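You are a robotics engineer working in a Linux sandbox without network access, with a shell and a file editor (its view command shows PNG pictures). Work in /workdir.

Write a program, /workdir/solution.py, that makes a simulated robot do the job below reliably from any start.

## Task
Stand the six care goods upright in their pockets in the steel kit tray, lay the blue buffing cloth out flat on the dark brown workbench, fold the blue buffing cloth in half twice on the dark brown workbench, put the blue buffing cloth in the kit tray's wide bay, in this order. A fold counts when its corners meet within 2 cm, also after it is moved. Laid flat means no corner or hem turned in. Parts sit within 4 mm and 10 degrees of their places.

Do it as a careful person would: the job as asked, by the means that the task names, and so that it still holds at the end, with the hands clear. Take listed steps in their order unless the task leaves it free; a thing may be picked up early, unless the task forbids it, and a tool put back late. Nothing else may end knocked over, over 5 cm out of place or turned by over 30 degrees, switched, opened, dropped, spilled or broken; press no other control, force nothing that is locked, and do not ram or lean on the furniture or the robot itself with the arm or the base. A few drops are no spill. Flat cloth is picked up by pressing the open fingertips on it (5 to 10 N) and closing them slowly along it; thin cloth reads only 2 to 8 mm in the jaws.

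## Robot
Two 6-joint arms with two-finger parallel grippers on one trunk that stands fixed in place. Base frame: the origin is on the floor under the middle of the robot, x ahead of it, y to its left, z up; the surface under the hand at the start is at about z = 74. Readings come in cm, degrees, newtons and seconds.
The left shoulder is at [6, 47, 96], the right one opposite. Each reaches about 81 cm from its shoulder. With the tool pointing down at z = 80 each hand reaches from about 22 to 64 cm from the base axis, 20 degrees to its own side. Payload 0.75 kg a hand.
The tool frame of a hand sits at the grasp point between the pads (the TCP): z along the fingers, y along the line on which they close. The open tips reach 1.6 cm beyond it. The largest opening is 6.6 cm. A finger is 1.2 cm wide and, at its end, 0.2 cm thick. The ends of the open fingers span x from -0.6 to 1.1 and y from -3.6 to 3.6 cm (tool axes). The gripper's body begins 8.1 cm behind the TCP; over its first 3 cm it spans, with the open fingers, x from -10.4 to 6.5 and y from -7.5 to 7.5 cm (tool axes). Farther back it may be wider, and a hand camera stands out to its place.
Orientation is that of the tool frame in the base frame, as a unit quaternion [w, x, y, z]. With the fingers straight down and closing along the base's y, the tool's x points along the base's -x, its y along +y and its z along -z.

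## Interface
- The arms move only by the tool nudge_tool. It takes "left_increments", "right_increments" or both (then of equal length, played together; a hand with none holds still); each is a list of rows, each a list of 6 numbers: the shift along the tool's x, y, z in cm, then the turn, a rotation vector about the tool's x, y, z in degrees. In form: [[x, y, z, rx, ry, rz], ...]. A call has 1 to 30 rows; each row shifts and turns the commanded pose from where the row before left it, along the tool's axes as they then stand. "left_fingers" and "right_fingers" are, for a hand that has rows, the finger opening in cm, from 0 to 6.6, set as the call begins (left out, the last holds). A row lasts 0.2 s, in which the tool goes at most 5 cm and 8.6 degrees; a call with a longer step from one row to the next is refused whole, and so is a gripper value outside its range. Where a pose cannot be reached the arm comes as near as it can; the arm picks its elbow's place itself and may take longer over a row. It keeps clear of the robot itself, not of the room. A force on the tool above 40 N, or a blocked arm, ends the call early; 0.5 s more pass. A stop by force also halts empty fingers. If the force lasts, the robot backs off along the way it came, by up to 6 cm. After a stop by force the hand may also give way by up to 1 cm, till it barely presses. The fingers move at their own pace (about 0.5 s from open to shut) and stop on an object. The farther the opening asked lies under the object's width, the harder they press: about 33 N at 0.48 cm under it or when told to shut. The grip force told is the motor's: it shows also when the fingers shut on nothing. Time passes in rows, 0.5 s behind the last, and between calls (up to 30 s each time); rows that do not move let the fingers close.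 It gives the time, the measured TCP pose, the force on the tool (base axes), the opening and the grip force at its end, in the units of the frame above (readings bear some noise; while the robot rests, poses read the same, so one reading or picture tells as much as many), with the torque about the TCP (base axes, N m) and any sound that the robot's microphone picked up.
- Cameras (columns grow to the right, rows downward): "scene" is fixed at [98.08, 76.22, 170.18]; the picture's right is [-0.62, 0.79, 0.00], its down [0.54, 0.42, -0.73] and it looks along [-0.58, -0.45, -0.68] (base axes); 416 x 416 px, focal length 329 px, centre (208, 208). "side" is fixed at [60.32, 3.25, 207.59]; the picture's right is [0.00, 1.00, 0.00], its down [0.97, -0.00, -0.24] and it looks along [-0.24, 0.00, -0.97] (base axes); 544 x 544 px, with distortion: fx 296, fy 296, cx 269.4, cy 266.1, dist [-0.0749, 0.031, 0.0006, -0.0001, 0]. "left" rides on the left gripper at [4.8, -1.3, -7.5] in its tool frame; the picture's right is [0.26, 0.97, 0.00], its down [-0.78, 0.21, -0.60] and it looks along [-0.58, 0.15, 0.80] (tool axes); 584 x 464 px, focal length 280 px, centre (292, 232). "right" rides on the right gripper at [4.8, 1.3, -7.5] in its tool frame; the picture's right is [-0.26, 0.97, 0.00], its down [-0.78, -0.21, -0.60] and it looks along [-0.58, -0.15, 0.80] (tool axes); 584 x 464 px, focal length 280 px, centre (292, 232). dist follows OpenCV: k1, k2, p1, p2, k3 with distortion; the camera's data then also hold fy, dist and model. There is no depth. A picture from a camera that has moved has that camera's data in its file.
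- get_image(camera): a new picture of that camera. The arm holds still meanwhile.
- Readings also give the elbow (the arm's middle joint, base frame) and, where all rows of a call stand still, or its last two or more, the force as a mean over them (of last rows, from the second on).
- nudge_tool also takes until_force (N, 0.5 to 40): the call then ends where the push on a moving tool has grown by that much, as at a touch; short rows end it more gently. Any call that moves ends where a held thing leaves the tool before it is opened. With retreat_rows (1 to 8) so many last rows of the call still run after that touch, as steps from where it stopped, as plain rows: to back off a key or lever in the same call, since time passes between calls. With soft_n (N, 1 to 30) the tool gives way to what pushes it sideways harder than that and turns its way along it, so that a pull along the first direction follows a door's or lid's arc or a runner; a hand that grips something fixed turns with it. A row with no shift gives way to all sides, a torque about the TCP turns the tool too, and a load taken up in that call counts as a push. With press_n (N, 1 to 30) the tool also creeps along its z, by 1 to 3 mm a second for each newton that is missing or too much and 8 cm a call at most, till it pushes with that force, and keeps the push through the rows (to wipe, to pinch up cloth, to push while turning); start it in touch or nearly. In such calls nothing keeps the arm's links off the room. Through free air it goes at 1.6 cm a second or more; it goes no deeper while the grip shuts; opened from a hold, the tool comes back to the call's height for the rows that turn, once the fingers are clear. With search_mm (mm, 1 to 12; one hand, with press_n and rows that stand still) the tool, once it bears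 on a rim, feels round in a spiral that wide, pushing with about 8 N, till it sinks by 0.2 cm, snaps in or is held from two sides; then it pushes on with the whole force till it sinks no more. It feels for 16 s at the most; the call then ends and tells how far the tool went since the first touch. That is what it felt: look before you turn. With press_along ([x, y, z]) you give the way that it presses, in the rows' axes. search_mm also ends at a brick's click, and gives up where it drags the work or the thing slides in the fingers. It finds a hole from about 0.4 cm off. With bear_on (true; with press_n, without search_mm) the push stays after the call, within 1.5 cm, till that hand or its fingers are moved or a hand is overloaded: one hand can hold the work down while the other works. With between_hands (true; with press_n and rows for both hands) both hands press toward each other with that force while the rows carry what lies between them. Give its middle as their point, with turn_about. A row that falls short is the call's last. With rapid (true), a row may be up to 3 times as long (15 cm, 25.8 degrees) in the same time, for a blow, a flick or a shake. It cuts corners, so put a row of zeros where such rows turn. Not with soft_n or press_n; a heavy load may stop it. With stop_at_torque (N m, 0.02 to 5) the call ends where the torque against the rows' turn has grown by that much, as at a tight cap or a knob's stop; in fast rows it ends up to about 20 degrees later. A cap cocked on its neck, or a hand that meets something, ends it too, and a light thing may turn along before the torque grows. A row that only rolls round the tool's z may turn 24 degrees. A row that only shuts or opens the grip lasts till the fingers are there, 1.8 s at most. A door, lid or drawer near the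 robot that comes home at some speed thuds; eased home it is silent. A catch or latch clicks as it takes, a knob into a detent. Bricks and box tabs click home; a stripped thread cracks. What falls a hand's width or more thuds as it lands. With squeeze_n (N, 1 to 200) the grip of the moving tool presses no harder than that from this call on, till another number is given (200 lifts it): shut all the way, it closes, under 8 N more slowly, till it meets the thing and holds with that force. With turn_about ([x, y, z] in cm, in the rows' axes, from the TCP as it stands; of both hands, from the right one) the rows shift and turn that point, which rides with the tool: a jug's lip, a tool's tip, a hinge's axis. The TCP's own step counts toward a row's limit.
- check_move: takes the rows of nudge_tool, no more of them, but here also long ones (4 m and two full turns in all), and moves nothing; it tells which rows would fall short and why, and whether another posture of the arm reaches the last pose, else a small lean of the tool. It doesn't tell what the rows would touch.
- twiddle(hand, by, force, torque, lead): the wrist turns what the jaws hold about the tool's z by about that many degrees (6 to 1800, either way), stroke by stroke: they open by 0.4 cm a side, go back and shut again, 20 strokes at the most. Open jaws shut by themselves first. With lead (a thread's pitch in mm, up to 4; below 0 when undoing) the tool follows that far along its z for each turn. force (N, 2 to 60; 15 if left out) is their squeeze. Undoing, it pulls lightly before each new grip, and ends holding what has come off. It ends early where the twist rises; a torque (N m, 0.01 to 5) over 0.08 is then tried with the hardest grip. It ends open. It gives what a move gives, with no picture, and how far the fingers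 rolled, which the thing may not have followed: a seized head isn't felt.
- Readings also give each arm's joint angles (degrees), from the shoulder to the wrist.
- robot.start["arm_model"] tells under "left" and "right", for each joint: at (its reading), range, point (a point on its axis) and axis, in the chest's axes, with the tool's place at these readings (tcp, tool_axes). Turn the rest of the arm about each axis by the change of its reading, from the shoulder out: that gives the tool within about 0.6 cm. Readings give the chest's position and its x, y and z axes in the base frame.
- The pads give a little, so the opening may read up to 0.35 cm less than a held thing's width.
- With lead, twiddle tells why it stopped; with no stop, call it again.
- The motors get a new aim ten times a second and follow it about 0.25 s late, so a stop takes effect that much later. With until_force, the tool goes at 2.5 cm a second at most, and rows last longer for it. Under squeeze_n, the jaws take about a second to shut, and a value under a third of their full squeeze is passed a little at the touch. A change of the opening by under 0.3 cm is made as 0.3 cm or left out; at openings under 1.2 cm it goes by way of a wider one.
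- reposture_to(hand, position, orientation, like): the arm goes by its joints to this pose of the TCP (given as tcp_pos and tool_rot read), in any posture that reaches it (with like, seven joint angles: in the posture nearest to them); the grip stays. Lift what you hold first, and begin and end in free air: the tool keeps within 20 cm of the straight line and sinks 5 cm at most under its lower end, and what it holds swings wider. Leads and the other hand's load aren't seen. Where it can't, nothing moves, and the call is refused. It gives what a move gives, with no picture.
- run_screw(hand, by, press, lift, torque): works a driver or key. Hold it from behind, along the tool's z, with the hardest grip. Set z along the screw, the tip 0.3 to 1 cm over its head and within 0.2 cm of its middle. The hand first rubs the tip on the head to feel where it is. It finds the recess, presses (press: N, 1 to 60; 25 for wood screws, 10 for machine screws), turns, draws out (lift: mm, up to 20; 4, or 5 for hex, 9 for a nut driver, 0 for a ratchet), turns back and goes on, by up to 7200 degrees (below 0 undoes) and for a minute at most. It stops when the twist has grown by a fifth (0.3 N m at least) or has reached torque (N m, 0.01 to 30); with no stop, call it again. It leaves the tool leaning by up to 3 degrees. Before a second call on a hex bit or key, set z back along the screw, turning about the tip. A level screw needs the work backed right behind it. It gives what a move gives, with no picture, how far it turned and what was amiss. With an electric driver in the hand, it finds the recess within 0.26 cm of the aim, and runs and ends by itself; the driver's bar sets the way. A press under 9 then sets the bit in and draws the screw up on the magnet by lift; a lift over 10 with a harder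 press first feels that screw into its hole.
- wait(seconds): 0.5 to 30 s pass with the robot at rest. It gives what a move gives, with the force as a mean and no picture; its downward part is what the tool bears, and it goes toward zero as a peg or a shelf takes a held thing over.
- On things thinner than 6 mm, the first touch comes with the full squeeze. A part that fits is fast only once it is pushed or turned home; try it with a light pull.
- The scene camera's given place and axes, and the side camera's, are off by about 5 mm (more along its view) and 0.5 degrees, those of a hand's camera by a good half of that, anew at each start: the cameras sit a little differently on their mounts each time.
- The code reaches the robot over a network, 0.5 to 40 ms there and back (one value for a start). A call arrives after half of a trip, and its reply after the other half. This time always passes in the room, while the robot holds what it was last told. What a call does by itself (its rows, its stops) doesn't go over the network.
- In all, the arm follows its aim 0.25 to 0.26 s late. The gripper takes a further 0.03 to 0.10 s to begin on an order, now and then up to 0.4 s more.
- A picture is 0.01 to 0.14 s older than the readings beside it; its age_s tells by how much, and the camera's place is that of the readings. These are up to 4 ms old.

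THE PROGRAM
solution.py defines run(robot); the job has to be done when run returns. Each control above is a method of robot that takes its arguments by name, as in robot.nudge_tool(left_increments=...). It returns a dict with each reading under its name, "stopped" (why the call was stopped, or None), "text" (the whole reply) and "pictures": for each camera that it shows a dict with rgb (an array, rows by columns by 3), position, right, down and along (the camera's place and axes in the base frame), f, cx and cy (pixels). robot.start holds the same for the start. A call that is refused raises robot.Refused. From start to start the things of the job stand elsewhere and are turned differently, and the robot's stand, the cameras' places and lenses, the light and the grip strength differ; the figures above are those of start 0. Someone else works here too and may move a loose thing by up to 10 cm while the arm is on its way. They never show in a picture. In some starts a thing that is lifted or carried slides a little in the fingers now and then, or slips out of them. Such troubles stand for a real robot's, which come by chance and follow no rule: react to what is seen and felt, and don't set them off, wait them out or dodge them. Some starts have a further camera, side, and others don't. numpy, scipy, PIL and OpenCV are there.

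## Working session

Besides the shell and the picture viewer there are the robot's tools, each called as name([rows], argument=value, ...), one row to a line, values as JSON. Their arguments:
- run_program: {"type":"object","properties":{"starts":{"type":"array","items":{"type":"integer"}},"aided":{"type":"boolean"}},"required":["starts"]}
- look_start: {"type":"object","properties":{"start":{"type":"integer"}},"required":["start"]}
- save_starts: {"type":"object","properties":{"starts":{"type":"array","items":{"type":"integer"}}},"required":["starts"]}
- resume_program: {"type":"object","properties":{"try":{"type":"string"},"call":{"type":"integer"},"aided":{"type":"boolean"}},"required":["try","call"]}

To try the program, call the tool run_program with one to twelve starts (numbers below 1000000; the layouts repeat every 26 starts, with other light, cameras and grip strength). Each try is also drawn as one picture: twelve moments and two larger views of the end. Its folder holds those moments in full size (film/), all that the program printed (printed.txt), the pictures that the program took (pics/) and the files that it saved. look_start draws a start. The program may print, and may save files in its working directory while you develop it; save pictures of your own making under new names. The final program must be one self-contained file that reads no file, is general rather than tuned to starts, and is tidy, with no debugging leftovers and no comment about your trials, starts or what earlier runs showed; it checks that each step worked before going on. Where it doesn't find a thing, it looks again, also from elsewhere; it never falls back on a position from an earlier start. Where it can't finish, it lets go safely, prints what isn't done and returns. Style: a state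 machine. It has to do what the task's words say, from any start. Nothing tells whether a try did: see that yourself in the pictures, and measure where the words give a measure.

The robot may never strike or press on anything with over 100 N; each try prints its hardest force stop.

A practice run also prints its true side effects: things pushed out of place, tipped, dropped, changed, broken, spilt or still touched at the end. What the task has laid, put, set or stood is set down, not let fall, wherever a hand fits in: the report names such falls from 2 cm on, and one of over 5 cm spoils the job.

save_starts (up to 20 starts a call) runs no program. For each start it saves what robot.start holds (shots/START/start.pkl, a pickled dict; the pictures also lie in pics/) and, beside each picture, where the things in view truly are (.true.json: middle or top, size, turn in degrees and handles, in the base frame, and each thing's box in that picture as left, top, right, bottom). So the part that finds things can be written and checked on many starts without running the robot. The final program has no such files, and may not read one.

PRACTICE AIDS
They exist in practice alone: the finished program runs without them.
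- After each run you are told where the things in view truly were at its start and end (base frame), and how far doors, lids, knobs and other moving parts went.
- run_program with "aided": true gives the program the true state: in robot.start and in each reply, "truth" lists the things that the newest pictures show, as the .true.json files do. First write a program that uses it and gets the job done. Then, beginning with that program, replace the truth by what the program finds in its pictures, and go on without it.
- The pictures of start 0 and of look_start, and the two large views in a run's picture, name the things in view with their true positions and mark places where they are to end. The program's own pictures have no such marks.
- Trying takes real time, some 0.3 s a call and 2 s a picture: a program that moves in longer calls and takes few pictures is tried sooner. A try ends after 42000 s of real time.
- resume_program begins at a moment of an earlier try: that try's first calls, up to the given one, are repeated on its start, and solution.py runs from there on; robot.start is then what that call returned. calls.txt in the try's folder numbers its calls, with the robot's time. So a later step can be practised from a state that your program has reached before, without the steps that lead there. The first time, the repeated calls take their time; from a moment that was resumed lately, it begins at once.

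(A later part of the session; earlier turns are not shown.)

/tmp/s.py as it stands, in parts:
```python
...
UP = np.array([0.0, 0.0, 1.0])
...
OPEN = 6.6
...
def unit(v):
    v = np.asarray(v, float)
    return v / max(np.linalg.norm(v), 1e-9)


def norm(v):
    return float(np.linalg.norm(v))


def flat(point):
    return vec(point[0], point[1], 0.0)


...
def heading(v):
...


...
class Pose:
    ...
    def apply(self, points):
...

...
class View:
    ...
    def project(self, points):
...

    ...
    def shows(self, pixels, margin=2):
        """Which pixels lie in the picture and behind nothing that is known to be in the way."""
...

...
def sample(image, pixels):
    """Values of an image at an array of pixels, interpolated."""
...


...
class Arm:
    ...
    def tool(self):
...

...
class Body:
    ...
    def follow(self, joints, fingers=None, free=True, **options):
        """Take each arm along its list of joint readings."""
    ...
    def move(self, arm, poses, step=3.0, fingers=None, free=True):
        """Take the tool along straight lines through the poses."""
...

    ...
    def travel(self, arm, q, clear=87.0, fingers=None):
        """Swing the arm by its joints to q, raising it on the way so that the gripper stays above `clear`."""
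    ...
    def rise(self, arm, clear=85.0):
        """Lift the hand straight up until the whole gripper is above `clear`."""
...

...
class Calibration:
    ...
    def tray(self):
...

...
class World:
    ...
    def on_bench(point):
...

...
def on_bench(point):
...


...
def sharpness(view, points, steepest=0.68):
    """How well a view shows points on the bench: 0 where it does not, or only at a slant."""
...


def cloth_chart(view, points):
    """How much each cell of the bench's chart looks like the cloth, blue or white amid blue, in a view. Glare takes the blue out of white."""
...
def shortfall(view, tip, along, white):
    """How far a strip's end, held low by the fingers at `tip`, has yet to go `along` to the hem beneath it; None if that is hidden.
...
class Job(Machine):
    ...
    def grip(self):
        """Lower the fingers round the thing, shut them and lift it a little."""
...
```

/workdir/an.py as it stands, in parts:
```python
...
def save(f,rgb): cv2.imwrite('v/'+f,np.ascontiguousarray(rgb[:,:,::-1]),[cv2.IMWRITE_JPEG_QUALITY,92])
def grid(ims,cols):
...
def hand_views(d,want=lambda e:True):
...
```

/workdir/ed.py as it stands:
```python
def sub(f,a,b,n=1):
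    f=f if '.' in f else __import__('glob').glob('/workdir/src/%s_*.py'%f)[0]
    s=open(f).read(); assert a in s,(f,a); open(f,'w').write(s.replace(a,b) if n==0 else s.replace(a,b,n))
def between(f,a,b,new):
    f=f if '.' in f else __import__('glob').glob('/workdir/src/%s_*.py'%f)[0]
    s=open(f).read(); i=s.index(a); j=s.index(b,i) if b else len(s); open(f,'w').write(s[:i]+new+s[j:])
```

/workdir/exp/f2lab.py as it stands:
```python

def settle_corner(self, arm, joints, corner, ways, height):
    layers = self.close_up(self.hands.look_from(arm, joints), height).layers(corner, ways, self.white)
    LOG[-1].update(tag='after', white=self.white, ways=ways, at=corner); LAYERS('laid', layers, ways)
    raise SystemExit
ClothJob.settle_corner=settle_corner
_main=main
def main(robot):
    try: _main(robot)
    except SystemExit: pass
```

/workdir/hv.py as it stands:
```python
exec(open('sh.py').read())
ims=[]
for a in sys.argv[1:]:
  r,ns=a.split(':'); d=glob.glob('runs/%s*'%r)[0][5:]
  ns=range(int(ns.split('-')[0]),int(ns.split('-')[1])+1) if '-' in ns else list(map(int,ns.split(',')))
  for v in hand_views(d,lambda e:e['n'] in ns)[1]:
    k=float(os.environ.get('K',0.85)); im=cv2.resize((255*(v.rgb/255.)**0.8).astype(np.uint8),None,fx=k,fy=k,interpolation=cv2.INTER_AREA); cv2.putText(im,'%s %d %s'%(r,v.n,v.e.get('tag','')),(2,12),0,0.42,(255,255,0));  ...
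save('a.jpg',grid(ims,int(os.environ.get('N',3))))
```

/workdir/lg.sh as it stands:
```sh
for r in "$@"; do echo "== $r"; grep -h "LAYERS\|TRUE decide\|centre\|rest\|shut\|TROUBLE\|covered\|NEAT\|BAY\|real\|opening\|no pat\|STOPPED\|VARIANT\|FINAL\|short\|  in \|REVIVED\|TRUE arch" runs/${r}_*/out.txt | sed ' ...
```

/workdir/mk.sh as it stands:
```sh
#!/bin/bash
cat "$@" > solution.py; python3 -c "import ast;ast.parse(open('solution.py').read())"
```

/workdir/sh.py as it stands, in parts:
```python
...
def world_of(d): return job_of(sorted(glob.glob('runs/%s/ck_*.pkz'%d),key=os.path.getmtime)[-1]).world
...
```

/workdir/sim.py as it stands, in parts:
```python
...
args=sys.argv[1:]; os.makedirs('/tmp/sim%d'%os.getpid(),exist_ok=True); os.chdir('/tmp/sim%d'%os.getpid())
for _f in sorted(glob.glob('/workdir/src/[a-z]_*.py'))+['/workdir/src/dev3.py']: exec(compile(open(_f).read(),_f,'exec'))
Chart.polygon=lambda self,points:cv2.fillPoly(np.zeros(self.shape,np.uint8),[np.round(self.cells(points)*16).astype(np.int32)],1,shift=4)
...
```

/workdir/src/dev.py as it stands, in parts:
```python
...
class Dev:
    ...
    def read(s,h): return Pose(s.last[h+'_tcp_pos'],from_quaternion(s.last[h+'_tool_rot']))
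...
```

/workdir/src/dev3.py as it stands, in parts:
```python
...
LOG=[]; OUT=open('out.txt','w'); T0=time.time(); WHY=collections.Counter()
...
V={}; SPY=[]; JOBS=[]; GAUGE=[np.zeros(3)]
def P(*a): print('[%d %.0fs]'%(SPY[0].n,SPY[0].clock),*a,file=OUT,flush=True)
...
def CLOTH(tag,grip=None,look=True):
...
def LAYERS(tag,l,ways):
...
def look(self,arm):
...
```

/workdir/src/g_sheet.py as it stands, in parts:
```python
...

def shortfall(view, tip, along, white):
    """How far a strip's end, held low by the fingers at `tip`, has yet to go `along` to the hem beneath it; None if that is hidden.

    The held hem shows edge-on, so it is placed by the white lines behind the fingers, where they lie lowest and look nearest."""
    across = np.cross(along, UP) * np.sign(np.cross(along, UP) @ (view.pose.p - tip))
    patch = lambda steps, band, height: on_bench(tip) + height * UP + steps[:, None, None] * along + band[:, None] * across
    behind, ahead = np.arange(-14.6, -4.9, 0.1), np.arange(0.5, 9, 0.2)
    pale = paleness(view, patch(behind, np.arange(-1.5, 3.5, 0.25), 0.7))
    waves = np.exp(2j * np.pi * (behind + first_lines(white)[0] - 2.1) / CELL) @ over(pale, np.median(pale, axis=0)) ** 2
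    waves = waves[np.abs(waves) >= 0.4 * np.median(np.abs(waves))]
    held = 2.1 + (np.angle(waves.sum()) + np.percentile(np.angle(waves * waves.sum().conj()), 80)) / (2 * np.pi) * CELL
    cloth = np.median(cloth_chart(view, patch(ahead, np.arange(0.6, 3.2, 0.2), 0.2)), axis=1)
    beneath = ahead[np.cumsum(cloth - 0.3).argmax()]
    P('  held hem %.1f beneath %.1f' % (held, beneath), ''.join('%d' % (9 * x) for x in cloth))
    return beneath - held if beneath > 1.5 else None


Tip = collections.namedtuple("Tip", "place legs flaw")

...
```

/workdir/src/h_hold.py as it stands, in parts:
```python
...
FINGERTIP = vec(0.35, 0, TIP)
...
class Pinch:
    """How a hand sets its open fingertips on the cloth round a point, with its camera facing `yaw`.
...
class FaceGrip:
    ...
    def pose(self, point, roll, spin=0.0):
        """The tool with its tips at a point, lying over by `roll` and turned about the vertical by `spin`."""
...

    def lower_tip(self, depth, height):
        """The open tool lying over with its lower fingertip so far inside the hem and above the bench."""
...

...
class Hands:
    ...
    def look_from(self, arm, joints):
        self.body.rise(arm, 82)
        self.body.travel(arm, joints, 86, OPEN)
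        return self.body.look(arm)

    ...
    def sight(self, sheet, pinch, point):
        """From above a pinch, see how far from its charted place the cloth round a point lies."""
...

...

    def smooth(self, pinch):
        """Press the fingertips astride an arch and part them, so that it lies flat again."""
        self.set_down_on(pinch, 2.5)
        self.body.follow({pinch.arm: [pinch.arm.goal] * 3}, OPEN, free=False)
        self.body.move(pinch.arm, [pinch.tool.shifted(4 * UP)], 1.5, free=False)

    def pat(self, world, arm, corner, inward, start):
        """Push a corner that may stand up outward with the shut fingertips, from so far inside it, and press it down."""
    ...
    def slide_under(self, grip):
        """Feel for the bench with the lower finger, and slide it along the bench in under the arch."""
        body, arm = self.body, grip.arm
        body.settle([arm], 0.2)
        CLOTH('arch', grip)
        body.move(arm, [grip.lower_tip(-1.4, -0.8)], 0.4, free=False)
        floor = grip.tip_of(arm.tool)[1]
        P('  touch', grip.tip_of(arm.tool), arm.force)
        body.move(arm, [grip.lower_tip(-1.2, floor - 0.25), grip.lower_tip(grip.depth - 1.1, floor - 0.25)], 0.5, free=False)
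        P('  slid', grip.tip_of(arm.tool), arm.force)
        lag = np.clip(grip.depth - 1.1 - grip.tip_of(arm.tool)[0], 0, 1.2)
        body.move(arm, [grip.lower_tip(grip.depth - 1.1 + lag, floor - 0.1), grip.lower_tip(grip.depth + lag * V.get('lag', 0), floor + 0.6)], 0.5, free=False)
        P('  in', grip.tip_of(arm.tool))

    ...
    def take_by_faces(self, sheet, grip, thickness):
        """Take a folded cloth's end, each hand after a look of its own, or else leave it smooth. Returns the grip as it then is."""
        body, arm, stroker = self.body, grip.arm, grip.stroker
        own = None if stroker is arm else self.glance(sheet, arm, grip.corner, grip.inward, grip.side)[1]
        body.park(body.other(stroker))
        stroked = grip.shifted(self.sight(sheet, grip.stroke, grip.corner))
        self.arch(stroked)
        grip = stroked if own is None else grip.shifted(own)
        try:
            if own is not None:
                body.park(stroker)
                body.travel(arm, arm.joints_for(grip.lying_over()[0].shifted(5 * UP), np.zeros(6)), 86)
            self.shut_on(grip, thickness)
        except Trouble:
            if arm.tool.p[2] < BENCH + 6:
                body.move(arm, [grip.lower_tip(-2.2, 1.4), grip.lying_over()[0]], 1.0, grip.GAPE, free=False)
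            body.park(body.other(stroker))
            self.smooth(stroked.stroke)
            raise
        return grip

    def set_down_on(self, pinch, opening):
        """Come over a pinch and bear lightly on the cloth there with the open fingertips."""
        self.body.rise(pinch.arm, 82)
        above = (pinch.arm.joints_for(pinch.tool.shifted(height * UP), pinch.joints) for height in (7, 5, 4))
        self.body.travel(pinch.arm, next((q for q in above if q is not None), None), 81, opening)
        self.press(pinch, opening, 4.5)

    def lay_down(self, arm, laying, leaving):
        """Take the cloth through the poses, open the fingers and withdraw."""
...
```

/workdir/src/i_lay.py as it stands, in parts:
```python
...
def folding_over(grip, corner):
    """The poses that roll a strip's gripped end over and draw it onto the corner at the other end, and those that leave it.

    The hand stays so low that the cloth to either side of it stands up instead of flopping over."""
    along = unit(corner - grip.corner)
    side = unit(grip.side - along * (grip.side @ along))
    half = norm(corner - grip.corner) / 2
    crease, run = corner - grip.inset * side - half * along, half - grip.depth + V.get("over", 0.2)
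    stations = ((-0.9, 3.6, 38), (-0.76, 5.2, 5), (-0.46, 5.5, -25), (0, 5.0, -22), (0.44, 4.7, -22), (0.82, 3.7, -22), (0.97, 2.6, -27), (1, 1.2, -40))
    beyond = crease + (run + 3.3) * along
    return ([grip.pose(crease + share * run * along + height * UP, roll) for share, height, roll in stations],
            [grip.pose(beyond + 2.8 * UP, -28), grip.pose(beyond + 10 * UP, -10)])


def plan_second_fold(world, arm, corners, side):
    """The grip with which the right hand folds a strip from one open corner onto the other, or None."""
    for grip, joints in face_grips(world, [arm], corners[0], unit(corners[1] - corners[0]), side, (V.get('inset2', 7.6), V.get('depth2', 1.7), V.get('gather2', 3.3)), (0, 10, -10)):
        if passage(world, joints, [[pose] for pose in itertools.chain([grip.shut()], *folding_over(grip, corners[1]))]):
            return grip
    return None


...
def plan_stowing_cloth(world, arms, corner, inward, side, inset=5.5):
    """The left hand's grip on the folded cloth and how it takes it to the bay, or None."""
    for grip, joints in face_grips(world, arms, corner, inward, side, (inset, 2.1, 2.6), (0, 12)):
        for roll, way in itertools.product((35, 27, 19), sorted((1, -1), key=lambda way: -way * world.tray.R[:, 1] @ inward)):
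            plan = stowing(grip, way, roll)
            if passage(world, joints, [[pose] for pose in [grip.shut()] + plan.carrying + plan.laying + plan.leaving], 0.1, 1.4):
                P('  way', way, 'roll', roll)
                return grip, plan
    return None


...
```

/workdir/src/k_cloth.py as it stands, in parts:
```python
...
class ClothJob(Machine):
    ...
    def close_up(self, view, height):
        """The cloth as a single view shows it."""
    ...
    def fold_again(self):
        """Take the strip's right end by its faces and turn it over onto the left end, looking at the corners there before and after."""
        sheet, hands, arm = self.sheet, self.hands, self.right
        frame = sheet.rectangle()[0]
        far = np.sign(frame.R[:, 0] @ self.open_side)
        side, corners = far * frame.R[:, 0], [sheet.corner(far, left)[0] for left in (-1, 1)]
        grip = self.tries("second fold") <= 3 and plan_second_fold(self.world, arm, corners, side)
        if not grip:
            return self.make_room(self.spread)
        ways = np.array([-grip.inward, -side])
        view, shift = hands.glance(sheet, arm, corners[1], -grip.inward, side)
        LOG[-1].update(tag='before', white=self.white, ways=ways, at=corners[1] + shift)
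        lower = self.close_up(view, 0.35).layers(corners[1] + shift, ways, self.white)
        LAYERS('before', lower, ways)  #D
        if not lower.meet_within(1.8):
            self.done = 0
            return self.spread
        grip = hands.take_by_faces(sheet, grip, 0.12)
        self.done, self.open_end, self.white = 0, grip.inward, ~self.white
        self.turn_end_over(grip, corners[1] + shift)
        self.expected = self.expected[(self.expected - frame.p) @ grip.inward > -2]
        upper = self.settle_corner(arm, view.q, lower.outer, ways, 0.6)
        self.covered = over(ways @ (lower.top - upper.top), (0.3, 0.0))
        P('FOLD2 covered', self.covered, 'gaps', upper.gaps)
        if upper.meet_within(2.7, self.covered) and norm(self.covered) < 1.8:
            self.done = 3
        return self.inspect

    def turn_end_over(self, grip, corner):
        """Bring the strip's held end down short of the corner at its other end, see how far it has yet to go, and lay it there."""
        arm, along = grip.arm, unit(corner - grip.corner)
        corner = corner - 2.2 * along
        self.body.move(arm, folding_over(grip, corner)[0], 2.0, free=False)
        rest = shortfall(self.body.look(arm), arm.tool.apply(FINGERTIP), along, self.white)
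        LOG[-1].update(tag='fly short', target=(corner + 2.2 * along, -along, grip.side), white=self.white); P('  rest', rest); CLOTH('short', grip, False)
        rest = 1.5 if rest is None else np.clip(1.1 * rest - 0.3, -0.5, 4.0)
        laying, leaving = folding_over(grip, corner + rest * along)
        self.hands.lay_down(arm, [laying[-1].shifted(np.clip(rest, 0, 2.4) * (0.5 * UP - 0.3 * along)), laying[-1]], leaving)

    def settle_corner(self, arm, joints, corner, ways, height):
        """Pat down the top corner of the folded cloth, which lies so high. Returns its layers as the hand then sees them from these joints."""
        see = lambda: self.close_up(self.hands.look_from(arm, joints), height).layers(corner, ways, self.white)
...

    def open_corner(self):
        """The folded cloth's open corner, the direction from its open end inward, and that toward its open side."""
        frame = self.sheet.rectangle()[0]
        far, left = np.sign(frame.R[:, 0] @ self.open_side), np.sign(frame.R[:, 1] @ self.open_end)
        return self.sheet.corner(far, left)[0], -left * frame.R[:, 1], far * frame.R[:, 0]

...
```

```bash
cd /workdir && python3 - <<'EOF'
from ed import *
sub('k','rest = 1.5 if rest is None else np.clip(1.1 * rest - 0.3, -0.5, 4.0)','rest = 1.9 if rest is None else np.clip(rest + 0.7, 0.0, 4.0)')
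sub('i',"(V.get('inset2', 7.6), V.get('depth2', 1.7), V.get('gather2', 3.3))","(V.get('inset2', 7.6), V.get('depth2', 1.55), V.get('gather2', 3.3))")
sub('h',"grip.lower_tip(grip.depth + lag * V.get('lag', 0), floor + 0.6)","grip.lower_tip(grip.depth, floor + 0.6)")
sub('i',"(inset, 2.1, 2.6)","(inset, 2.25, 2.6)")
between('h','    def smooth(','        self.body.follow({pinch.arm: [pinch.arm.goal] * 3}','''    def smooth(self, pinch, opening):
        """Press the fingertips astride an arch and part them, so that it lies flat again."""
        self.set_down_on(pinch, opening)
''')
sub('h','self.smooth(stroked.stroke)','self.smooth(stroked.stroke, 2.5)')
sub('h','for height in (7, 5, 4))','for height in (10, 7, 5, 4))')
sub('h','None), 81, opening)','None), 84, opening)')
sub('h','body.rise(arm, 82)\n                body.travel(arm, joints, 84, 0.8)','body.rise(arm, 84)\n                body.travel(arm, joints, 84, 0.8)')
sub('h','''        self.body.rise(arm, 82)
        self.body.travel(arm, joints, 86, OPEN)''','''        self.body.rise(arm, 84)
        self.body.travel(arm, joints, 86, OPEN)''')
between('k','    def settle_corner(','    def open_corner(','''    def neaten(self, arm, joints, corner, ways, height):
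        """Smooth the folded cloth, which lies so high, where it was held, and pat its top corner down.

        Returns its layers as the hand then sees them from these joints."""
        see = lambda: self.close_up(self.hands.look_from(arm, joints), height).layers(corner, ways, self.white)
        layers = see()
        LOG[-1].update(tag='after', white=self.white, ways=ways, at=corner, height=height); LAYERS('laid', layers, ways)
        if norm(layers.gaps) < 4:
            pinches = (Pinch(self.world, arm, layers.top + (1.5, 5.0) @ ways, heading(ways[0]) + facing) for facing in (0, 180))
            pinch = next((pinch for pinch in pinches if pinch.joints is not None), None)
            if pinch:
                self.hands.smooth(pinch, 3.8)
                LAYERS('smooth', see(), ways); LOG[-1].update(tag='after', white=self.white, ways=ways, at=corner, height=height)  #D
            self.hands.pat(self.world, arm, layers.top + height * UP, unit(ways.sum(0)), 4.5 if layers.flap else 2.9)
            layers = see()
            LOG[-1].update(tag='after', white=self.white, ways=ways, at=corner, height=height); LAYERS('patted', layers, ways)
        return layers

''')
sub('k','self.settle_corner(','self.neaten(',0)
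sub('src/dev3.py',"KEEP={","KEEP={'check_bay',")
sub('exp/f2lab.py','settle_corner','neaten',0)
EOF
cat tc.py; sed -n '/^class View/,/^def /p' src/b_cam.py | head -90
```

```text
exec(open('sh.py').read())
msg=[]
def P(*a): msg[:]=a
ims=[]
for r in sys.argv[2:]:
  for d in sorted(glob.glob('runs/%s*'%r)):
    d=d[5:]; L,vs=hand_views(d,lambda e:e.get('tag') in sys.argv[1].split(','))
    if not vs: continue
    w=world_of(d)
    tr=[t for e in L['log'] for t in e['truth'] or [] if t['name']=='steel kit tray'][-1]; g=flat(w.tray.p-tr['centre'])
    for v in vs:
        t=[t for t in v.e['truth'] if 'blue' in t['name']][0]; C=np.array(t['own_corners'])+g; tag=v.e['tag']
        near=list(np.argsort(-C[:,1])[:2]) if tag=='before' else [0,1,2,3]
        s=Sheet(w,[v],dict(before=0.35,after=0.7,bay=1.2)[tag]); p=on_bench(C[near].mean(0))
        if s.outline is None or on_chart(s.sharpness,p)<0.028: continue
        wv=on_chart(s.weave,p+box_points(*[np.arange(-12,12.1,0.4)]*2,(0,)))*(on_chart(s.depth,p+box_points(*[np.arange(-12,12.1,0.4)]*2,(0,)))>0.8)
        R=about_z(np.degrees(np.angle(wv.sum()))/4); m=flat(np.array(t['centre'])+g-p); ways=sorted([R[:,i]*np.sign(R[:,i]@m) for i in(0,1)],key=lambda u:-u@m); inward,side=ways[0],-ways[1]
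        if tag=='before': top=[i for i in near if i%2==(d!='179_start44')][0]; ltop=top
        else: top=(ltop+2)%4
        white=(top in(0,1),top in(0,3)); A=np.array([inward,-side]).T
        o,c,fl=s.layers(p,inward,side,white); cr,legs=s.cross; e=cr+legs.sum(0)
        T=(C[near]-o)@A; to=T.min(0)
        print('%-12s %-6s'%(d.replace('_start','.')+'@%d'%v.n,tag),msg[0],'est',((e-o)@A).round(1),'true',((C[top]-o)@A-to).round(1),'z %.1f'%(C[top,2]-C[near,2].min()),'outer',to.round(1),'gap %.1f true %.1f %.1f'%(norm(e-o),spatial.distance.pdist(T).max(),spatial.distance.pdist(C[near]).max()),'FLAP'*int(fl),'sh %.3f'%on_chart(s.sharpness,p),((v.pose.p-p)@A/(v.pose.p[2]-BENCH)).round(1))
        pts=p+s.height*UP+np.stack(np.meshgrid(np.linspace(8,-8,320),np.linspace(8,-8,320),[0],indexing='ij'),-1)[:,:,0]+3*(inward-side)
        im=(255*(sample(v.rgb,v.project(pts))/255.)**0.7).astype(np.uint8); px=lambda x:tuple(((8-(x-p-3*(inward-side))[1::-1])*20).astype(int).tolist())
        cv2.polylines(im,[np.array([px(x) for x in(cr,cr+legs[0],e,cr+legs[1])])],True,(255,0,0)); cv2.circle(im,px(o),3,(0,255,0),1)
        for i in near: cv2.circle(im,px(C[i]),2,(255,255,0),-1)
        cv2.putText(im,'%s@%d %s'%(d.replace('_start','.'),v.n,tag),(2,12),0,0.42,(255,255,0)); ims.append(im)
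save('a.jpg',grid(ims,int(os.environ.get('N',6))))
class View:
    """A picture with its camera's pose (x right, y down, z along) and lens."""

    def __init__(self, picture):
        self.rgb = np.ascontiguousarray(picture["rgb"][:, :, :3], np.uint8)
        axes = np.column_stack([picture["right"], picture["down"], picture["along"]])
        self.pose = Pose(picture["position"], Rotation.from_matrix(axes).as_matrix())
        self.focal = vec(picture["f"], picture.get("fy", picture["f"]))
        self.centre = vec(picture["cx"], picture["cy"]) - 0.5
        self.dist = np.array(picture["dist"], float) if "dist" in picture else None
        self.size = vec(self.rgb.shape[1], self.rgb.shape[0])
        self.hidden = np.zeros(self.rgb.shape[:2], np.uint8)
        self.smooth = cv2.GaussianBlur(self.rgb.astype(np.float32), (0, 0), 0.7) + 8
        self.shade = np.log(self.smooth.mean(2))
        red, green, blue = cv2.split(np.log(self.smooth))
        self.tint = np.dstack([red - green, blue - green, self.shade])
        clipped = 0.3 * np.clip((self.smooth - 245) / 12, 0, 1) * (self.smooth.min(2, keepdims=True) < 220)
        self.tint_bounds = [self.tint - np.dstack([clipped[..., 1], clipped[..., 1], 0 * self.shade]),
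                            self.tint + np.dstack([clipped[..., 0], clipped[..., 2], 0 * self.shade])]
        self.bench_tint = vec(0.06, -0.02, 4.15)
        self.likenesses = {}
        self.blockers = []

    def likeness(self, colour):
        """How much each pixel looks like a colour, from 0 to 1."""
        if colour not in self.likenesses:
            low, high = (np.array(COLOURS[colour]).T + self.bench_tint).astype(np.float32)
            least, most = self.tint_bounds
            inside = np.minimum(most - low, high - least) / np.float32((0.08, 0.08, 0.3))
            self.likenesses[colour] = np.clip(inside.min(2) + 0.5, 0, 1)
        return self.likenesses[colour]

    def measure_bench(self):
        """The bench's tint in this picture, or None if little of it shows."""
        pixels = self.project(Chart((30, -25), (58, 25), 1.0).points(BENCH))
        tints = sample(self.tint, pixels)[self.shows(pixels)]
        tints = tints[(np.abs(tints - vec(0.06, -0.02, 4.15)) < (0.17, 0.17, 0.7)).all(1)]
        return np.median(tints, axis=0) if len(tints) > 200 else None

    def pixels(self, local):
        """Pixels of points given in the camera's frame."""
        flat = local[..., :2] / np.maximum(local[..., 2:], 0.2)
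        if self.dist is not None:
            k1, k2, p1, p2, k3 = self.dist
            flat = np.clip(flat, -1.5, 1.5)
            x, y = flat[..., 0], flat[..., 1]
            r2 = x * x + y * y
            gain = 1 + r2 * (k1 + r2 * (k2 + r2 * k3))
            flat = np.stack([x * gain + 2 * p1 * x * y + p2 * (r2 + 2 * x * x),
                             y * gain + 2 * p2 * x * y + p1 * (r2 + 2 * y * y)], -1)
        return np.clip(flat * self.focal + self.centre, -2e4, 2e4)

    def project(self, points):
        return self.pixels(self.pose.local(points))

    def rays(self, pixels):
        flat = (np.asarray(pixels, float).reshape(-1, 2) - self.centre) / self.focal
        if self.dist is not None:
            flat = cv2.undistortPoints(flat[:, None], np.eye(3), self.dist)[:, 0]
        return np.column_stack([flat, np.ones(len(flat))]) @ self.pose.R.T

    def on_level(self, pixels, z):
        """Where the pixels' rays meet the level plane at height z."""
        rays = self.rays(pixels)
        return self.pose.p + rays * ((z - self.pose.p[2]) / np.minimum(rays[:, 2], -1e-3))[:, None]

    def frames(self, pixels, margin=2):
        return ((pixels >= margin) & (pixels <= self.size - 1 - margin)).all(-1)

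    def shows(self, pixels, margin=2):
        """Which pixels lie in the picture and behind nothing that is known to be in the way."""
        index = np.clip(np.round(pixels), 0, self.size - 1).astype(int)
        return self.frames(pixels, margin) & (self.hidden[index[..., 1], index[..., 0]] == 0)

    def outline(self, points, grow=0):
        """Mask of the convex hull of the points."""
        mask = np.zeros(self.rgb.shape[:2], np.uint8)
        local = self.pose.local(points)
        if (local[:, 2] > 0.2).any():
            hull = cv2.convexHull(np.round(self.pixels(local)).astype(np.int32))
            cv2.fillConvexPoly(mask, hull, 1)
            if grow:
                cv2.polylines(mask, [hull], True, 1, 2 * grow)
        return mask

    def hide(self, points, grow=3):
        """Note a convex body that stands in the way."""
        self.hidden = self.hidden | self.outline(points, grow)
        self.blockers = self.blockers + [spatial.ConvexHull(points).equations]
```

```bash
cd /workdir && python3 - <<'EOF'
from ed import *
sub('k','        if norm(layers.gaps) < 4:\n','        if norm(layers.gaps) < V.get("neat", 4):\n')
EOF
echo "goods=0,gate=0,again=0,real=1,once=1" > opts.txt; printf 'neat=9' > variants.txt; ./mk.sh src/[a-k]_*.py src/dev3.py
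cat > be.py <<'EOF'
exec(open('sh.py').read())
ims=[]
for r in sys.argv[1:]:
  for d in sorted(glob.glob('runs/%s*'%r)):
    d=d[5:]; L,vs=hand_views(d,lambda e:e.get('tag')=='bay' or e.get('tag')=='after' and e['side']=='left')
    if not vs: continue
    w=world_of(d); tr=[t for e in L['log'] for t in e['truth'] or [] if t['name']=='steel kit tray'][-1]; g=flat(w.tray.p-tr['centre'])
    for v in vs:
        t=[t for t in v.e['truth'] if 'blue' in t['name']][0]; C=np.array(t['own_corners'])+g; p=on_bench(C.mean(0))
        if sharpness(v,p)<0.025: continue
        m=flat(np.array(t['centre'])+g-p); ways=np.array([w.tray.R[:,i]*np.sign(w.tray.R[:,i]@m) for i in(1,0)])
        pts=p+UP+np.stack(np.meshgrid(np.linspace(-5,9,280),np.linspace(-5,9,280),indexing='ij'),-1)@ways
        im=sample(v.rgb,v.project(pts)).astype(np.uint8).copy(); px=lambda x:tuple((((x-p)@ways.T+5)[::-1]*20).astype(int).tolist())
        for c in C: cv2.circle(im,px(c),2,(255,0,0),-1)
        cv2.putText(im,'%s@%d'%(d.replace('_start','.'),v.n),(2,12),0,0.42,(255,0,0)); ims.append(im)
        if os.environ.get('PR'):
            q=p+UP+np.arange(-2.4,6,0.4)[:,None]*ways[1]+3*ways[0]; print(d,v.n,' '.join('%d/%d/%d'%tuple(x) for x in sample(v.rgb,v.project(q[None]))[0]))
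save('a.jpg',grid(ims,5))
EOF
PR=1 python3 be.py 179_ 182_ 192_ | cut -c1-270
```

```text
179_start44 825 173/170/164 166/164/160 134/144/164 63/99/154 56/86/132 164/178/204 159/175/201 70/110/168 72/114/175 72/113/173 69/112/172 70/112/170 70/108/166 71/112/170 68/109/167 71/112/172 67/109/168 68/107/162 161/175/201 107/135/178 71/113/171
179_start49 347 170/178/192 171/178/189 173/178/190 168/175/184 153/159/172 69/104/166 179/203/247 102/144/212 77/129/207 81/132/216 71/123/199 78/130/208 71/124/203 75/126/207 75/126/207 71/124/201 73/127/205 71/119/196 147/179/233 175/201/249 72/121/201
182_start102 605 57/56/59 196/190/185 133/130/133 127/126/134 81/100/140 110/129/167 76/93/128 143/154/179 69/96/146 64/99/157 67/103/163 64/102/161 66/102/161 65/101/160 62/100/159 63/100/158 62/99/156 64/100/156 129/144/175 130/145/176 62/94/147
182_start92 1319 46/48/54 97/100/102 118/121/125 115/117/122 93/109/142 52/87/145 59/81/123 148/166/197 71/106/163 65/108/175 66/107/173 62/105/170 65/109/176 65/110/176 65/109/175 63/107/174 66/110/175 68/111/177 92/124/177 153/174/210 66/110/176
192_start113 279 115/125/135 253/253/251 187/192/202 168/174/181 134/154/186 73/118/185 65/109/173 69/101/154 176/194/224 79/117/178 73/119/184 73/116/180 72/115/176 71/115/178 72/117/181 76/126/196 73/121/190 77/125/196 74/120/190 80/117/174 132/148/175
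```

View /workdir/v/a.jpg

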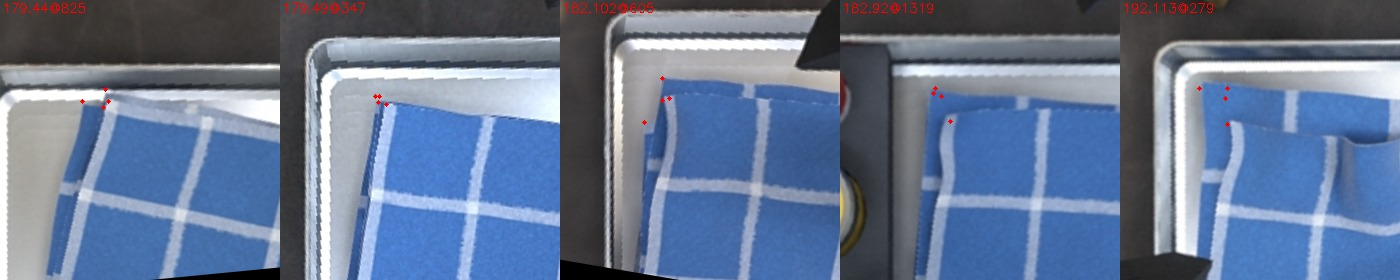

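resume_program(try="192_start113", call=218, aided=true)

```text
start 113: the program ran to its end; ended at 470 s after 41 calls; force stops 0; side effects: none; picture: runs/194_start113/film.png
truly, at the start (base frame, cm): steel kit tray middle [37.7, 30.6, 75.4], turned -90.0 degrees; polish bottle middle [58.1, 51.8, 78.4], turned -51.0 degrees; wax jar middle [66.2, 19.2, 76.0], turned 170.0 degrees; buffing bar middle [59.6, 37.8, 77.1], turned -96.0 degrees; buffing bar middle [75.8, 47.4, 77.1], turned 123.0 degrees; scouring block middle [58.9, 43.6, 76.3], turned 135.0 degrees; hand brush middle [54.4, 17.9, 76.5], turned -58.0 degrees; blue buffing cloth middle [44.3, -0.5, 76.3], its own corners [[46.8, -5.8, 74.1], [55.5, -4.8, 74.1], [48.4, -5.8, 78.7], [31.8, 4.2, 74.1]], 21% lying open; dark brown workbench top [60.0, -20.5, 74.0], turned -90.0 degrees; kit tray's wide bay top [37.6, 27.1, 74.4], turned -90.0 degrees
truly, at the end (base frame, cm): steel kit tray middle [37.7, 30.6, 75.4], turned -90.0 degrees; polish bottle middle [58.1, 51.8, 78.4], turned -51.0 degrees; wax jar middle [66.2, 19.2, 76.0], turned 170.0 degrees; buffing bar middle [59.6, 37.8, 77.1], turned -96.0 degrees; buffing bar middle [75.8, 47.4, 77.1], turned 123.0 degrees; scouring block middle [58.9, 43.6, 76.3], turned 135.0 degrees; hand brush middle [54.4, 17.9, 76.5], turned -58.0 degrees; blue buffing cloth middle [35.3, -10.7, 74.5], its own corners [[41.7, -0.6, 74.1], [42.0, -0.8, 74.5], [41.7, -0.8, 74.7], [41.4, -3.3, 74.8]], 27% lying open; dark brown workbench top [60.0, -20.5, 74.0], turned -90.0 degrees; kit tray's wide bay top [37.6, 27.1, 74.4], turned -90.0 degrees
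```

```bash
cd /workdir && ./lg.sh 194; grep " pat \|pressed" runs/194_*/out.txt
```

```text
== 194
[218] REVIVED /workdir/runs/193_start113/ck_218.pkz 0.05 fold_again
[218] VARIANT neat=9
[220] LAYERS before est [0.  0.2] 0.2  | true [0, 1] end [-0.6 -0.3] side [0.9 0.6] z [0.2 0.5] max 0.5
[233]   in [1.56 0.46]
[234]   shut 0.26
[236]   rest 2.4949915995000285
[236] TRUE short in [39.7 39.3 35.8 35. ] side [6.7 6.9 3.7 3.8] z [0.2 0.4 5.7 4.6] top 79.7 max 7.4
[241] LAYERS laid   est [2.3 1. ] 2.5  | true [0, 1, 2, 3] end [-0.   0.1  0.2  2.5] side [0.6 0.3 0.7 1.2] z [0.2 0.5 0.7 0.8] max 2.7
[249] LAYERS smooth est [2.5 0.7] 2.6  | true [0, 1, 2, 3] end [-0.1  0.2  0.1  2.6] side [0.4 0.2 0.5 1. ] z [0.1 0.5 0.7 0.8] max 2.8
[255] LAYERS patted est [2.6 0.7] 2.7  | true [0, 1, 2, 3] end [0.  0.3 0.2 2.7] side [0.4 0.2 0.5 1. ] z [0.1 0.5 0.7 0.8] max 2.8
[255] FOLD2 covered [0.   0.43] gaps [2.65 0.68]
[259] TRUE decide open 0.27 top 76.2  gaps [0.4 0.5 0.6 2.5 2.6 2.8] level 2.7
[259] real 118.08948493003845
[226 406s]   pressed right lean 0.0 [-0.1  0.   0.1] F 17.0
[244 444s]   pressed right lean 0.0 [ 0.1 -0.2  0.1] F 6.4
[251 457s]   pat right [ 0. -0. -0.] 0.6
[252 459s]   pat right [0.2 0.2 0.3] 1.2
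```

```bash
cd /workdir && python3 hv.py 193_:237,239,244 194_:236,241,249
```

```text
(no output)
```

View /workdir/v/a.jpg

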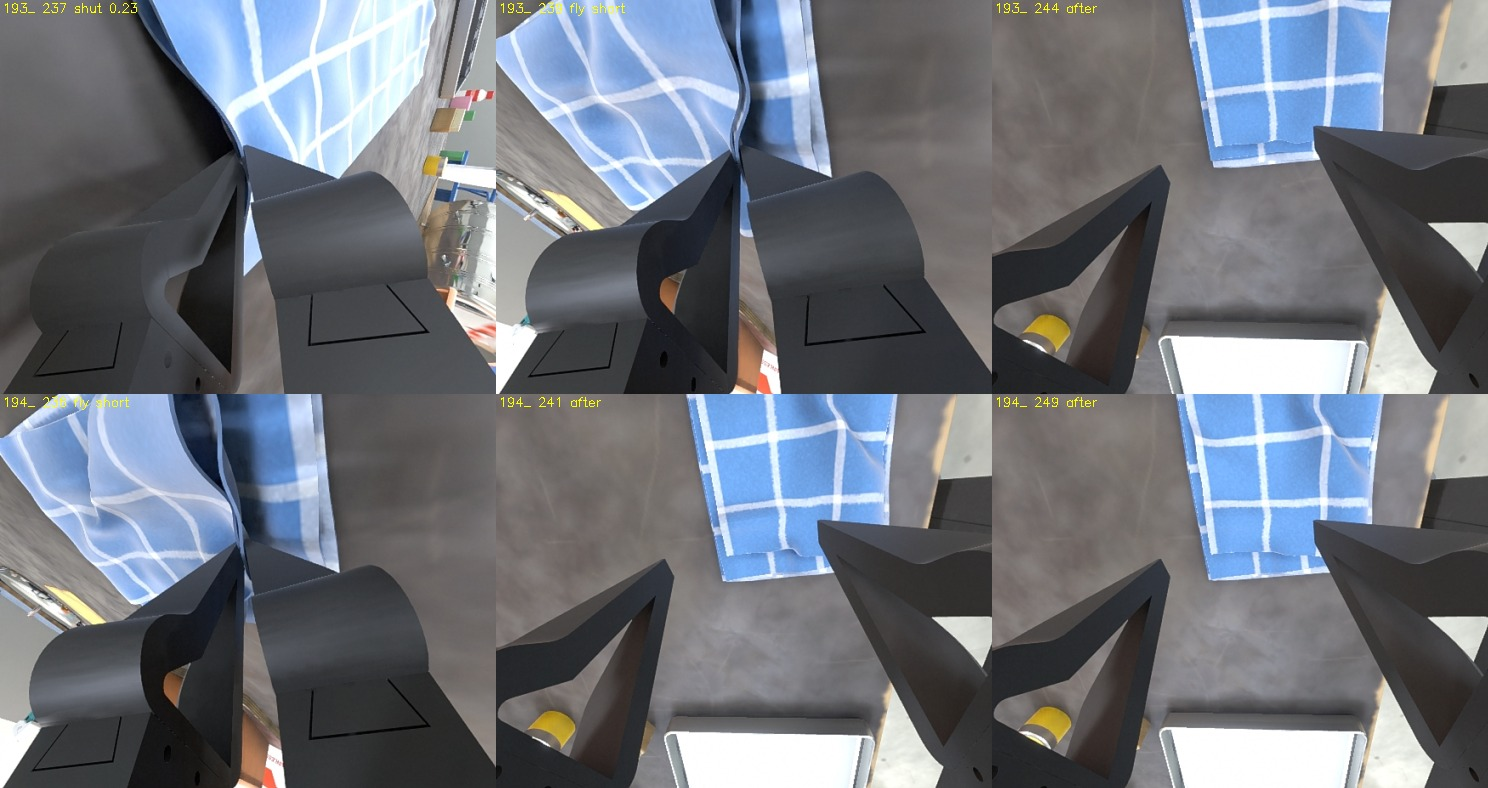

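```bash
cd /workdir
python3 - <<'EOF'
from ed import *
between('g','def shortfall(','Tip = collections','''def hem_ahead(view, tip, along):
    """How far `along` from fingertips that hover over the cloth a view shows its end, or None if that is out of sight."""
    across = np.cross(along, UP) * np.sign(np.cross(along, UP) @ (view.pose.p - tip))
    steps = np.arange(1.0, 10, 0.2)
    points = on_bench(tip) + 0.2 * UP + steps[:, None, None] * along + np.arange(0.6, 3.2, 0.2)[:, None] * across
    cloth = np.median(cloth_chart(view, points), axis=1)
    end = np.cumsum(cloth - 0.3).argmax()
    P('  ahead %.1f' % steps[end], ''.join('%d' % (9 * x) for x in cloth), view.shows(view.project(points[end] + along)).mean())
    return steps[end] if 3 < steps[end] < 8.5 and view.shows(view.project(points[end] + along)).mean() > 0.5 else None


''')
between('k','    def turn_end_over(','    def neaten(','''    def turn_end_over(self, grip, corner):
        """Lay the strip's held end on the corner at its other end. That slides a little meanwhile, so look for it before landing."""
        arm, along = grip.arm, unit(corner - grip.corner)
        self.body.move(arm, folding_over(grip, corner)[0][:-2], 2.0, free=False)
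        tip = arm.tool.apply(FINGERTIP)
        ahead = hem_ahead(self.body.look(arm), tip, along)
        LOG[-1].update(tag='fly short', target=(corner, -along, grip.side)); P('  rest', ahead and ahead + (tip - corner) @ along); CLOTH('short', grip, False)
        if ahead:
            corner = corner + (ahead + (tip - corner) @ along) * along
        laying, leaving = folding_over(grip, corner)
        self.hands.lay_down(arm, laying[-2:], leaving)

''')
sub('i','V.get("over", 0.2)','V.get("over", -0.45)')
EOF
printf 'x=0' > variants.txt; ./mk.sh src/[a-k]_*.py src/dev3.py exp/f2lab.py
```

```text
(no output)
```

resume_program(try="192_start113", call=218, aided=true)

```text
start 113: the program ran to its end; ended at 434 s after 23 calls; force stops 0; side effects: none; picture: runs/195_start113/film.png
truly, at the start (base frame, cm): steel kit tray middle [37.7, 30.6, 75.4], turned -90.0 degrees; polish bottle middle [58.1, 51.8, 78.4], turned -51.0 degrees; wax jar middle [66.2, 19.2, 76.0], turned 170.0 degrees; buffing bar middle [59.6, 37.8, 77.1], turned -96.0 degrees; buffing bar middle [75.8, 47.4, 77.1], turned 123.0 degrees; scouring block middle [58.9, 43.6, 76.3], turned 135.0 degrees; hand brush middle [54.4, 17.9, 76.5], turned -58.0 degrees; blue buffing cloth middle [44.3, -0.5, 76.3], its own corners [[46.8, -5.8, 74.1], [55.5, -4.8, 74.1], [48.4, -5.8, 78.7], [31.8, 4.2, 74.1]], 21% lying open; dark brown workbench top [60.0, -20.5, 74.0], turned -90.0 degrees; kit tray's wide bay top [37.6, 27.1, 74.4], turned -90.0 degrees
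truly, at the end (base frame, cm): steel kit tray middle [37.7, 30.6, 75.4], turned -90.0 degrees; polish bottle middle [58.1, 51.8, 78.4], turned -51.0 degrees; wax jar middle [66.2, 19.2, 76.0], turned 170.0 degrees; buffing bar middle [59.6, 37.8, 77.1], turned -96.0 degrees; buffing bar middle [75.8, 47.4, 77.1], turned 123.0 degrees; scouring block middle [58.9, 43.6, 76.3], turned 135.0 degrees; hand brush middle [54.4, 17.9, 76.5], turned -58.0 degrees; blue buffing cloth middle [35.0, -13.2, 74.4], its own corners [[40.6, -3.1, 74.1], [40.9, -3.2, 74.5], [41.3, -2.7, 74.8], [41.5, -3.9, 74.8]], 26% lying open; dark brown workbench top [60.0, -20.5, 74.0], turned -90.0 degrees; kit tray's wide bay top [37.6, 27.1, 74.4], turned -90.0 degrees; washer middle [70.8, -24.7, 76.0], turned -90.0 degrees; washer middle [73.0, -26.3, 76.8], turned -90.0 degrees; wide washer middle [75.7, -23.0, 76.0], turned 131.0 degrees; wide washer middle [72.2, -29.5, 76.6], turned -88.0 degrees; washer middle [71.2, -32.3, 76.0], turned -90.0 degrees; washer middle [76.0, -26.2, 76.0], turned 164.0 degrees
```

resume_program(try="192_start113", call=218, aided=true)

```text
start 113: the program ran to its end; ended at 436 s after 25 calls; force stops 0; side effects: none; picture: runs/196_start113/film.png
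truly, at the start (base frame, cm): steel kit tray middle [37.7, 30.6, 75.4], turned -90.0 degrees; polish bottle middle [58.1, 51.8, 78.4], turned -51.0 degrees; wax jar middle [66.2, 19.2, 76.0], turned 170.0 degrees; buffing bar middle [59.6, 37.8, 77.1], turned -96.0 degrees; buffing bar middle [75.8, 47.4, 77.1], turned 123.0 degrees; scouring block middle [58.9, 43.6, 76.3], turned 135.0 degrees; hand brush middle [54.4, 17.9, 76.5], turned -58.0 degrees; blue buffing cloth middle [44.3, -0.5, 76.3], its own corners [[46.8, -5.8, 74.1], [55.5, -4.8, 74.1], [48.4, -5.8, 78.7], [31.8, 4.2, 74.1]], 21% lying open; dark brown workbench top [60.0, -20.5, 74.0], turned -90.0 degrees; kit tray's wide bay top [37.6, 27.1, 74.4], turned -90.0 degrees
truly, at the end (base frame, cm): steel kit tray middle [37.7, 30.6, 75.4], turned -90.0 degrees; polish bottle middle [58.1, 51.8, 78.4], turned -51.0 degrees; wax jar middle [66.2, 19.2, 76.0], turned 170.0 degrees; buffing bar middle [59.6, 37.8, 77.1], turned -96.0 degrees; buffing bar middle [75.8, 47.4, 77.1], turned 123.0 degrees; scouring block middle [58.9, 43.6, 76.3], turned 135.0 degrees; hand brush middle [54.4, 17.9, 76.5], turned -58.0 degrees; blue buffing cloth middle [35.0, -13.2, 74.5], its own corners [[40.9, -3.0, 74.2], [41.2, -3.2, 74.5], [41.1, -3.4, 74.6], [40.2, -4.5, 75.2]], 26% lying open; dark brown workbench top [60.0, -20.5, 74.0], turned -90.0 degrees; kit tray's wide bay top [37.6, 27.1, 74.4], turned -90.0 degrees; washer middle [70.8, -24.7, 76.0], turned -90.0 degrees; washer middle [73.0, -26.3, 76.8], turned -90.0 degrees; wide washer middle [75.7, -23.0, 76.0], turned 131.0 degrees; wide washer middle [72.2, -29.5, 76.6], turned -88.0 degrees; washer middle [71.2, -32.3, 76.0], turned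 -90.0 degrees; washer middle [76.0, -26.2, 76.0], turned 164.0 degrees
```

```bash
cd /workdir && sed -i 's/\\|REVIVED//; s/"LAYERS/"ahead\\|LAYERS/' lg.sh; ./lg.sh 195 196; python3 hv.py 195_:236-241 196_:236-241
```

```text
== 195
[218] VARIANT x=0
[220] LAYERS before est [0.  0.2] 0.2  | true [0, 1] end [-0.5 -0.3] side [0.9 0.6] z [0.2 0.5] max 0.5
[232]   in [1.61 0.52]
[233]   shut 0.20
[235]   ahead 4.8 999999999999999988780000000000000000000000000 1.0
[235]   rest -0.22455592068734465
[235] TRUE short in [39.5 39.3 36.9 36.1] side [6.5 6.8 7.2 6.8] z [0.2 0.4 4.5 3.8] top 79.6 max 5.1
[241] LAYERS laid   est [ 1.5 -0.2] 1.5  | true [0, 1, 2, 3] end [ 0.2  0.3 -0.2  1. ] side [1.  0.7 0.2 0.1] z [0.1 0.5 0.8 0.8] max 1.4
[241] real 81.85893416404724
== 196
[218] VARIANT x=0
[220] LAYERS before est [0.  0.1] 0.1  | true [0, 1] end [-0.6 -0.4] side [0.9 0.6] z [0.2 0.5] max 0.5
[234]   in [1.67 0.53]
[235]   shut 0.27
[237]   ahead 4.8 999999999999999999780000000000000000000000000 1.0
[237]   rest -0.22248989099192595
[237] TRUE short in [39.5 39.3 36.9 31.7] side [6.6 6.8 5.3 4. ] z [0.2 0.4 3.4 6.1] top 80.1 max 10.1
[243] LAYERS laid   est [1.5 1.1] 1.9  | true [0, 1, 2, 3] end [-0.2  0.1  0.3  1.3] side [0.7 0.4 0.5 1.5] z [0.2 0.5 0.6 1.2] max 1.9
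[243] real 75.87321472167969
```

```bash
cd /workdir && sed -i 's/V.get("over", -0.45)/V.get("over", -0.1)/' src/i_lay.py; printf 'gather2=4.0\ninset2=8.4' > variants.txt; ./mk.sh src/[a-k]_*.py src/dev3.py exp/f2lab.py
```

```text
(no output)
```

resume_program(try="192_start113", call=218, aided=true)

```text
start 113: the program ran to its end; ended at 434 s after 24 calls; force stops 0; side effects: none; picture: runs/197_start113/film.png
truly, at the start (base frame, cm): steel kit tray middle [37.7, 30.6, 75.4], turned -90.0 degrees; polish bottle middle [58.1, 51.8, 78.4], turned -51.0 degrees; wax jar middle [66.2, 19.2, 76.0], turned 170.0 degrees; buffing bar middle [59.6, 37.8, 77.1], turned -96.0 degrees; buffing bar middle [75.8, 47.4, 77.1], turned 123.0 degrees; scouring block middle [58.9, 43.6, 76.3], turned 135.0 degrees; hand brush middle [54.4, 17.9, 76.5], turned -58.0 degrees; blue buffing cloth middle [44.3, -0.5, 76.3], its own corners [[46.8, -5.8, 74.1], [55.5, -4.8, 74.1], [48.4, -5.8, 78.7], [31.8, 4.2, 74.1]], 21% lying open; dark brown workbench top [60.0, -20.5, 74.0], turned -90.0 degrees; kit tray's wide bay top [37.6, 27.1, 74.4], turned -90.0 degrees
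truly, at the end (base frame, cm): steel kit tray middle [37.7, 30.6, 75.4], turned -90.0 degrees; polish bottle middle [58.1, 51.8, 78.4], turned -51.0 degrees; wax jar middle [66.2, 19.2, 76.0], turned 170.0 degrees; buffing bar middle [59.6, 37.8, 77.1], turned -96.0 degrees; buffing bar middle [75.8, 47.4, 77.1], turned 123.0 degrees; scouring block middle [58.9, 43.6, 76.3], turned 135.0 degrees; hand brush middle [54.4, 17.9, 76.5], turned -58.0 degrees; blue buffing cloth middle [35.7, -14.6, 74.5], its own corners [[40.6, -3.3, 74.2], [40.9, -3.4, 74.5], [41.2, -3.3, 74.9], [46.1, -17.7, 74.1]], 29% lying open; dark brown workbench top [60.0, -20.5, 74.0], turned -90.0 degrees; kit tray's wide bay top [37.6, 27.1, 74.4], turned -90.0 degrees; washer middle [70.8, -24.7, 76.0], turned -90.0 degrees; washer middle [73.0, -26.3, 76.8], turned -90.0 degrees; wide washer middle [72.2, -29.5, 76.6], turned -88.0 degrees; wide washer middle [75.7, -23.0, 76.0], turned 131.0 degrees; washer middle [71.2, -32.3, 76.0], turned -90.0 degrees; washer middle [76.0, -26.2, 76.0], turned 164.0 degrees
```

resume_program(try="192_start113", call=218, aided=true)

```text
start 113: the program ran to its end; ended at 435 s after 24 calls; force stops 0; side effects: none; picture: runs/198_start113/film.png
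truly, at the start (base frame, cm): steel kit tray middle [37.7, 30.6, 75.4], turned -90.0 degrees; polish bottle middle [58.1, 51.8, 78.4], turned -51.0 degrees; wax jar middle [66.2, 19.2, 76.0], turned 170.0 degrees; buffing bar middle [59.6, 37.8, 77.1], turned -96.0 degrees; buffing bar middle [75.8, 47.4, 77.1], turned 123.0 degrees; scouring block middle [58.9, 43.6, 76.3], turned 135.0 degrees; hand brush middle [54.4, 17.9, 76.5], turned -58.0 degrees; blue buffing cloth middle [44.3, -0.5, 76.3], its own corners [[46.8, -5.8, 74.1], [55.5, -4.8, 74.1], [48.4, -5.8, 78.7], [31.8, 4.2, 74.1]], 21% lying open; dark brown workbench top [60.0, -20.5, 74.0], turned -90.0 degrees; kit tray's wide bay top [37.6, 27.1, 74.4], turned -90.0 degrees
truly, at the end (base frame, cm): steel kit tray middle [37.7, 30.6, 75.4], turned -90.0 degrees; polish bottle middle [58.1, 51.8, 78.4], turned -51.0 degrees; wax jar middle [66.2, 19.2, 76.0], turned 170.0 degrees; buffing bar middle [59.6, 37.8, 77.1], turned -96.0 degrees; buffing bar middle [75.8, 47.4, 77.1], turned 123.0 degrees; scouring block middle [58.9, 43.6, 76.3], turned 135.0 degrees; hand brush middle [54.4, 17.9, 76.5], turned -58.0 degrees; blue buffing cloth middle [34.9, -13.0, 74.4], its own corners [[40.7, -3.0, 74.1], [41.0, -3.2, 74.4], [41.4, -2.8, 74.7], [40.6, -3.5, 74.7]], 26% lying open; dark brown workbench top [60.0, -20.5, 74.0], turned -90.0 degrees; kit tray's wide bay top [37.6, 27.1, 74.4], turned -90.0 degrees; washer middle [70.8, -24.7, 76.0], turned -90.0 degrees; washer middle [73.0, -26.3, 76.8], turned -90.0 degrees; wide washer middle [75.7, -23.0, 76.0], turned 131.0 degrees; wide washer middle [72.2, -29.5, 76.6], turned -88.0 degrees; washer middle [71.2, -32.3, 76.0], turned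 -90.0 degrees; washer middle [76.0, -26.2, 76.0], turned 164.0 degrees
```

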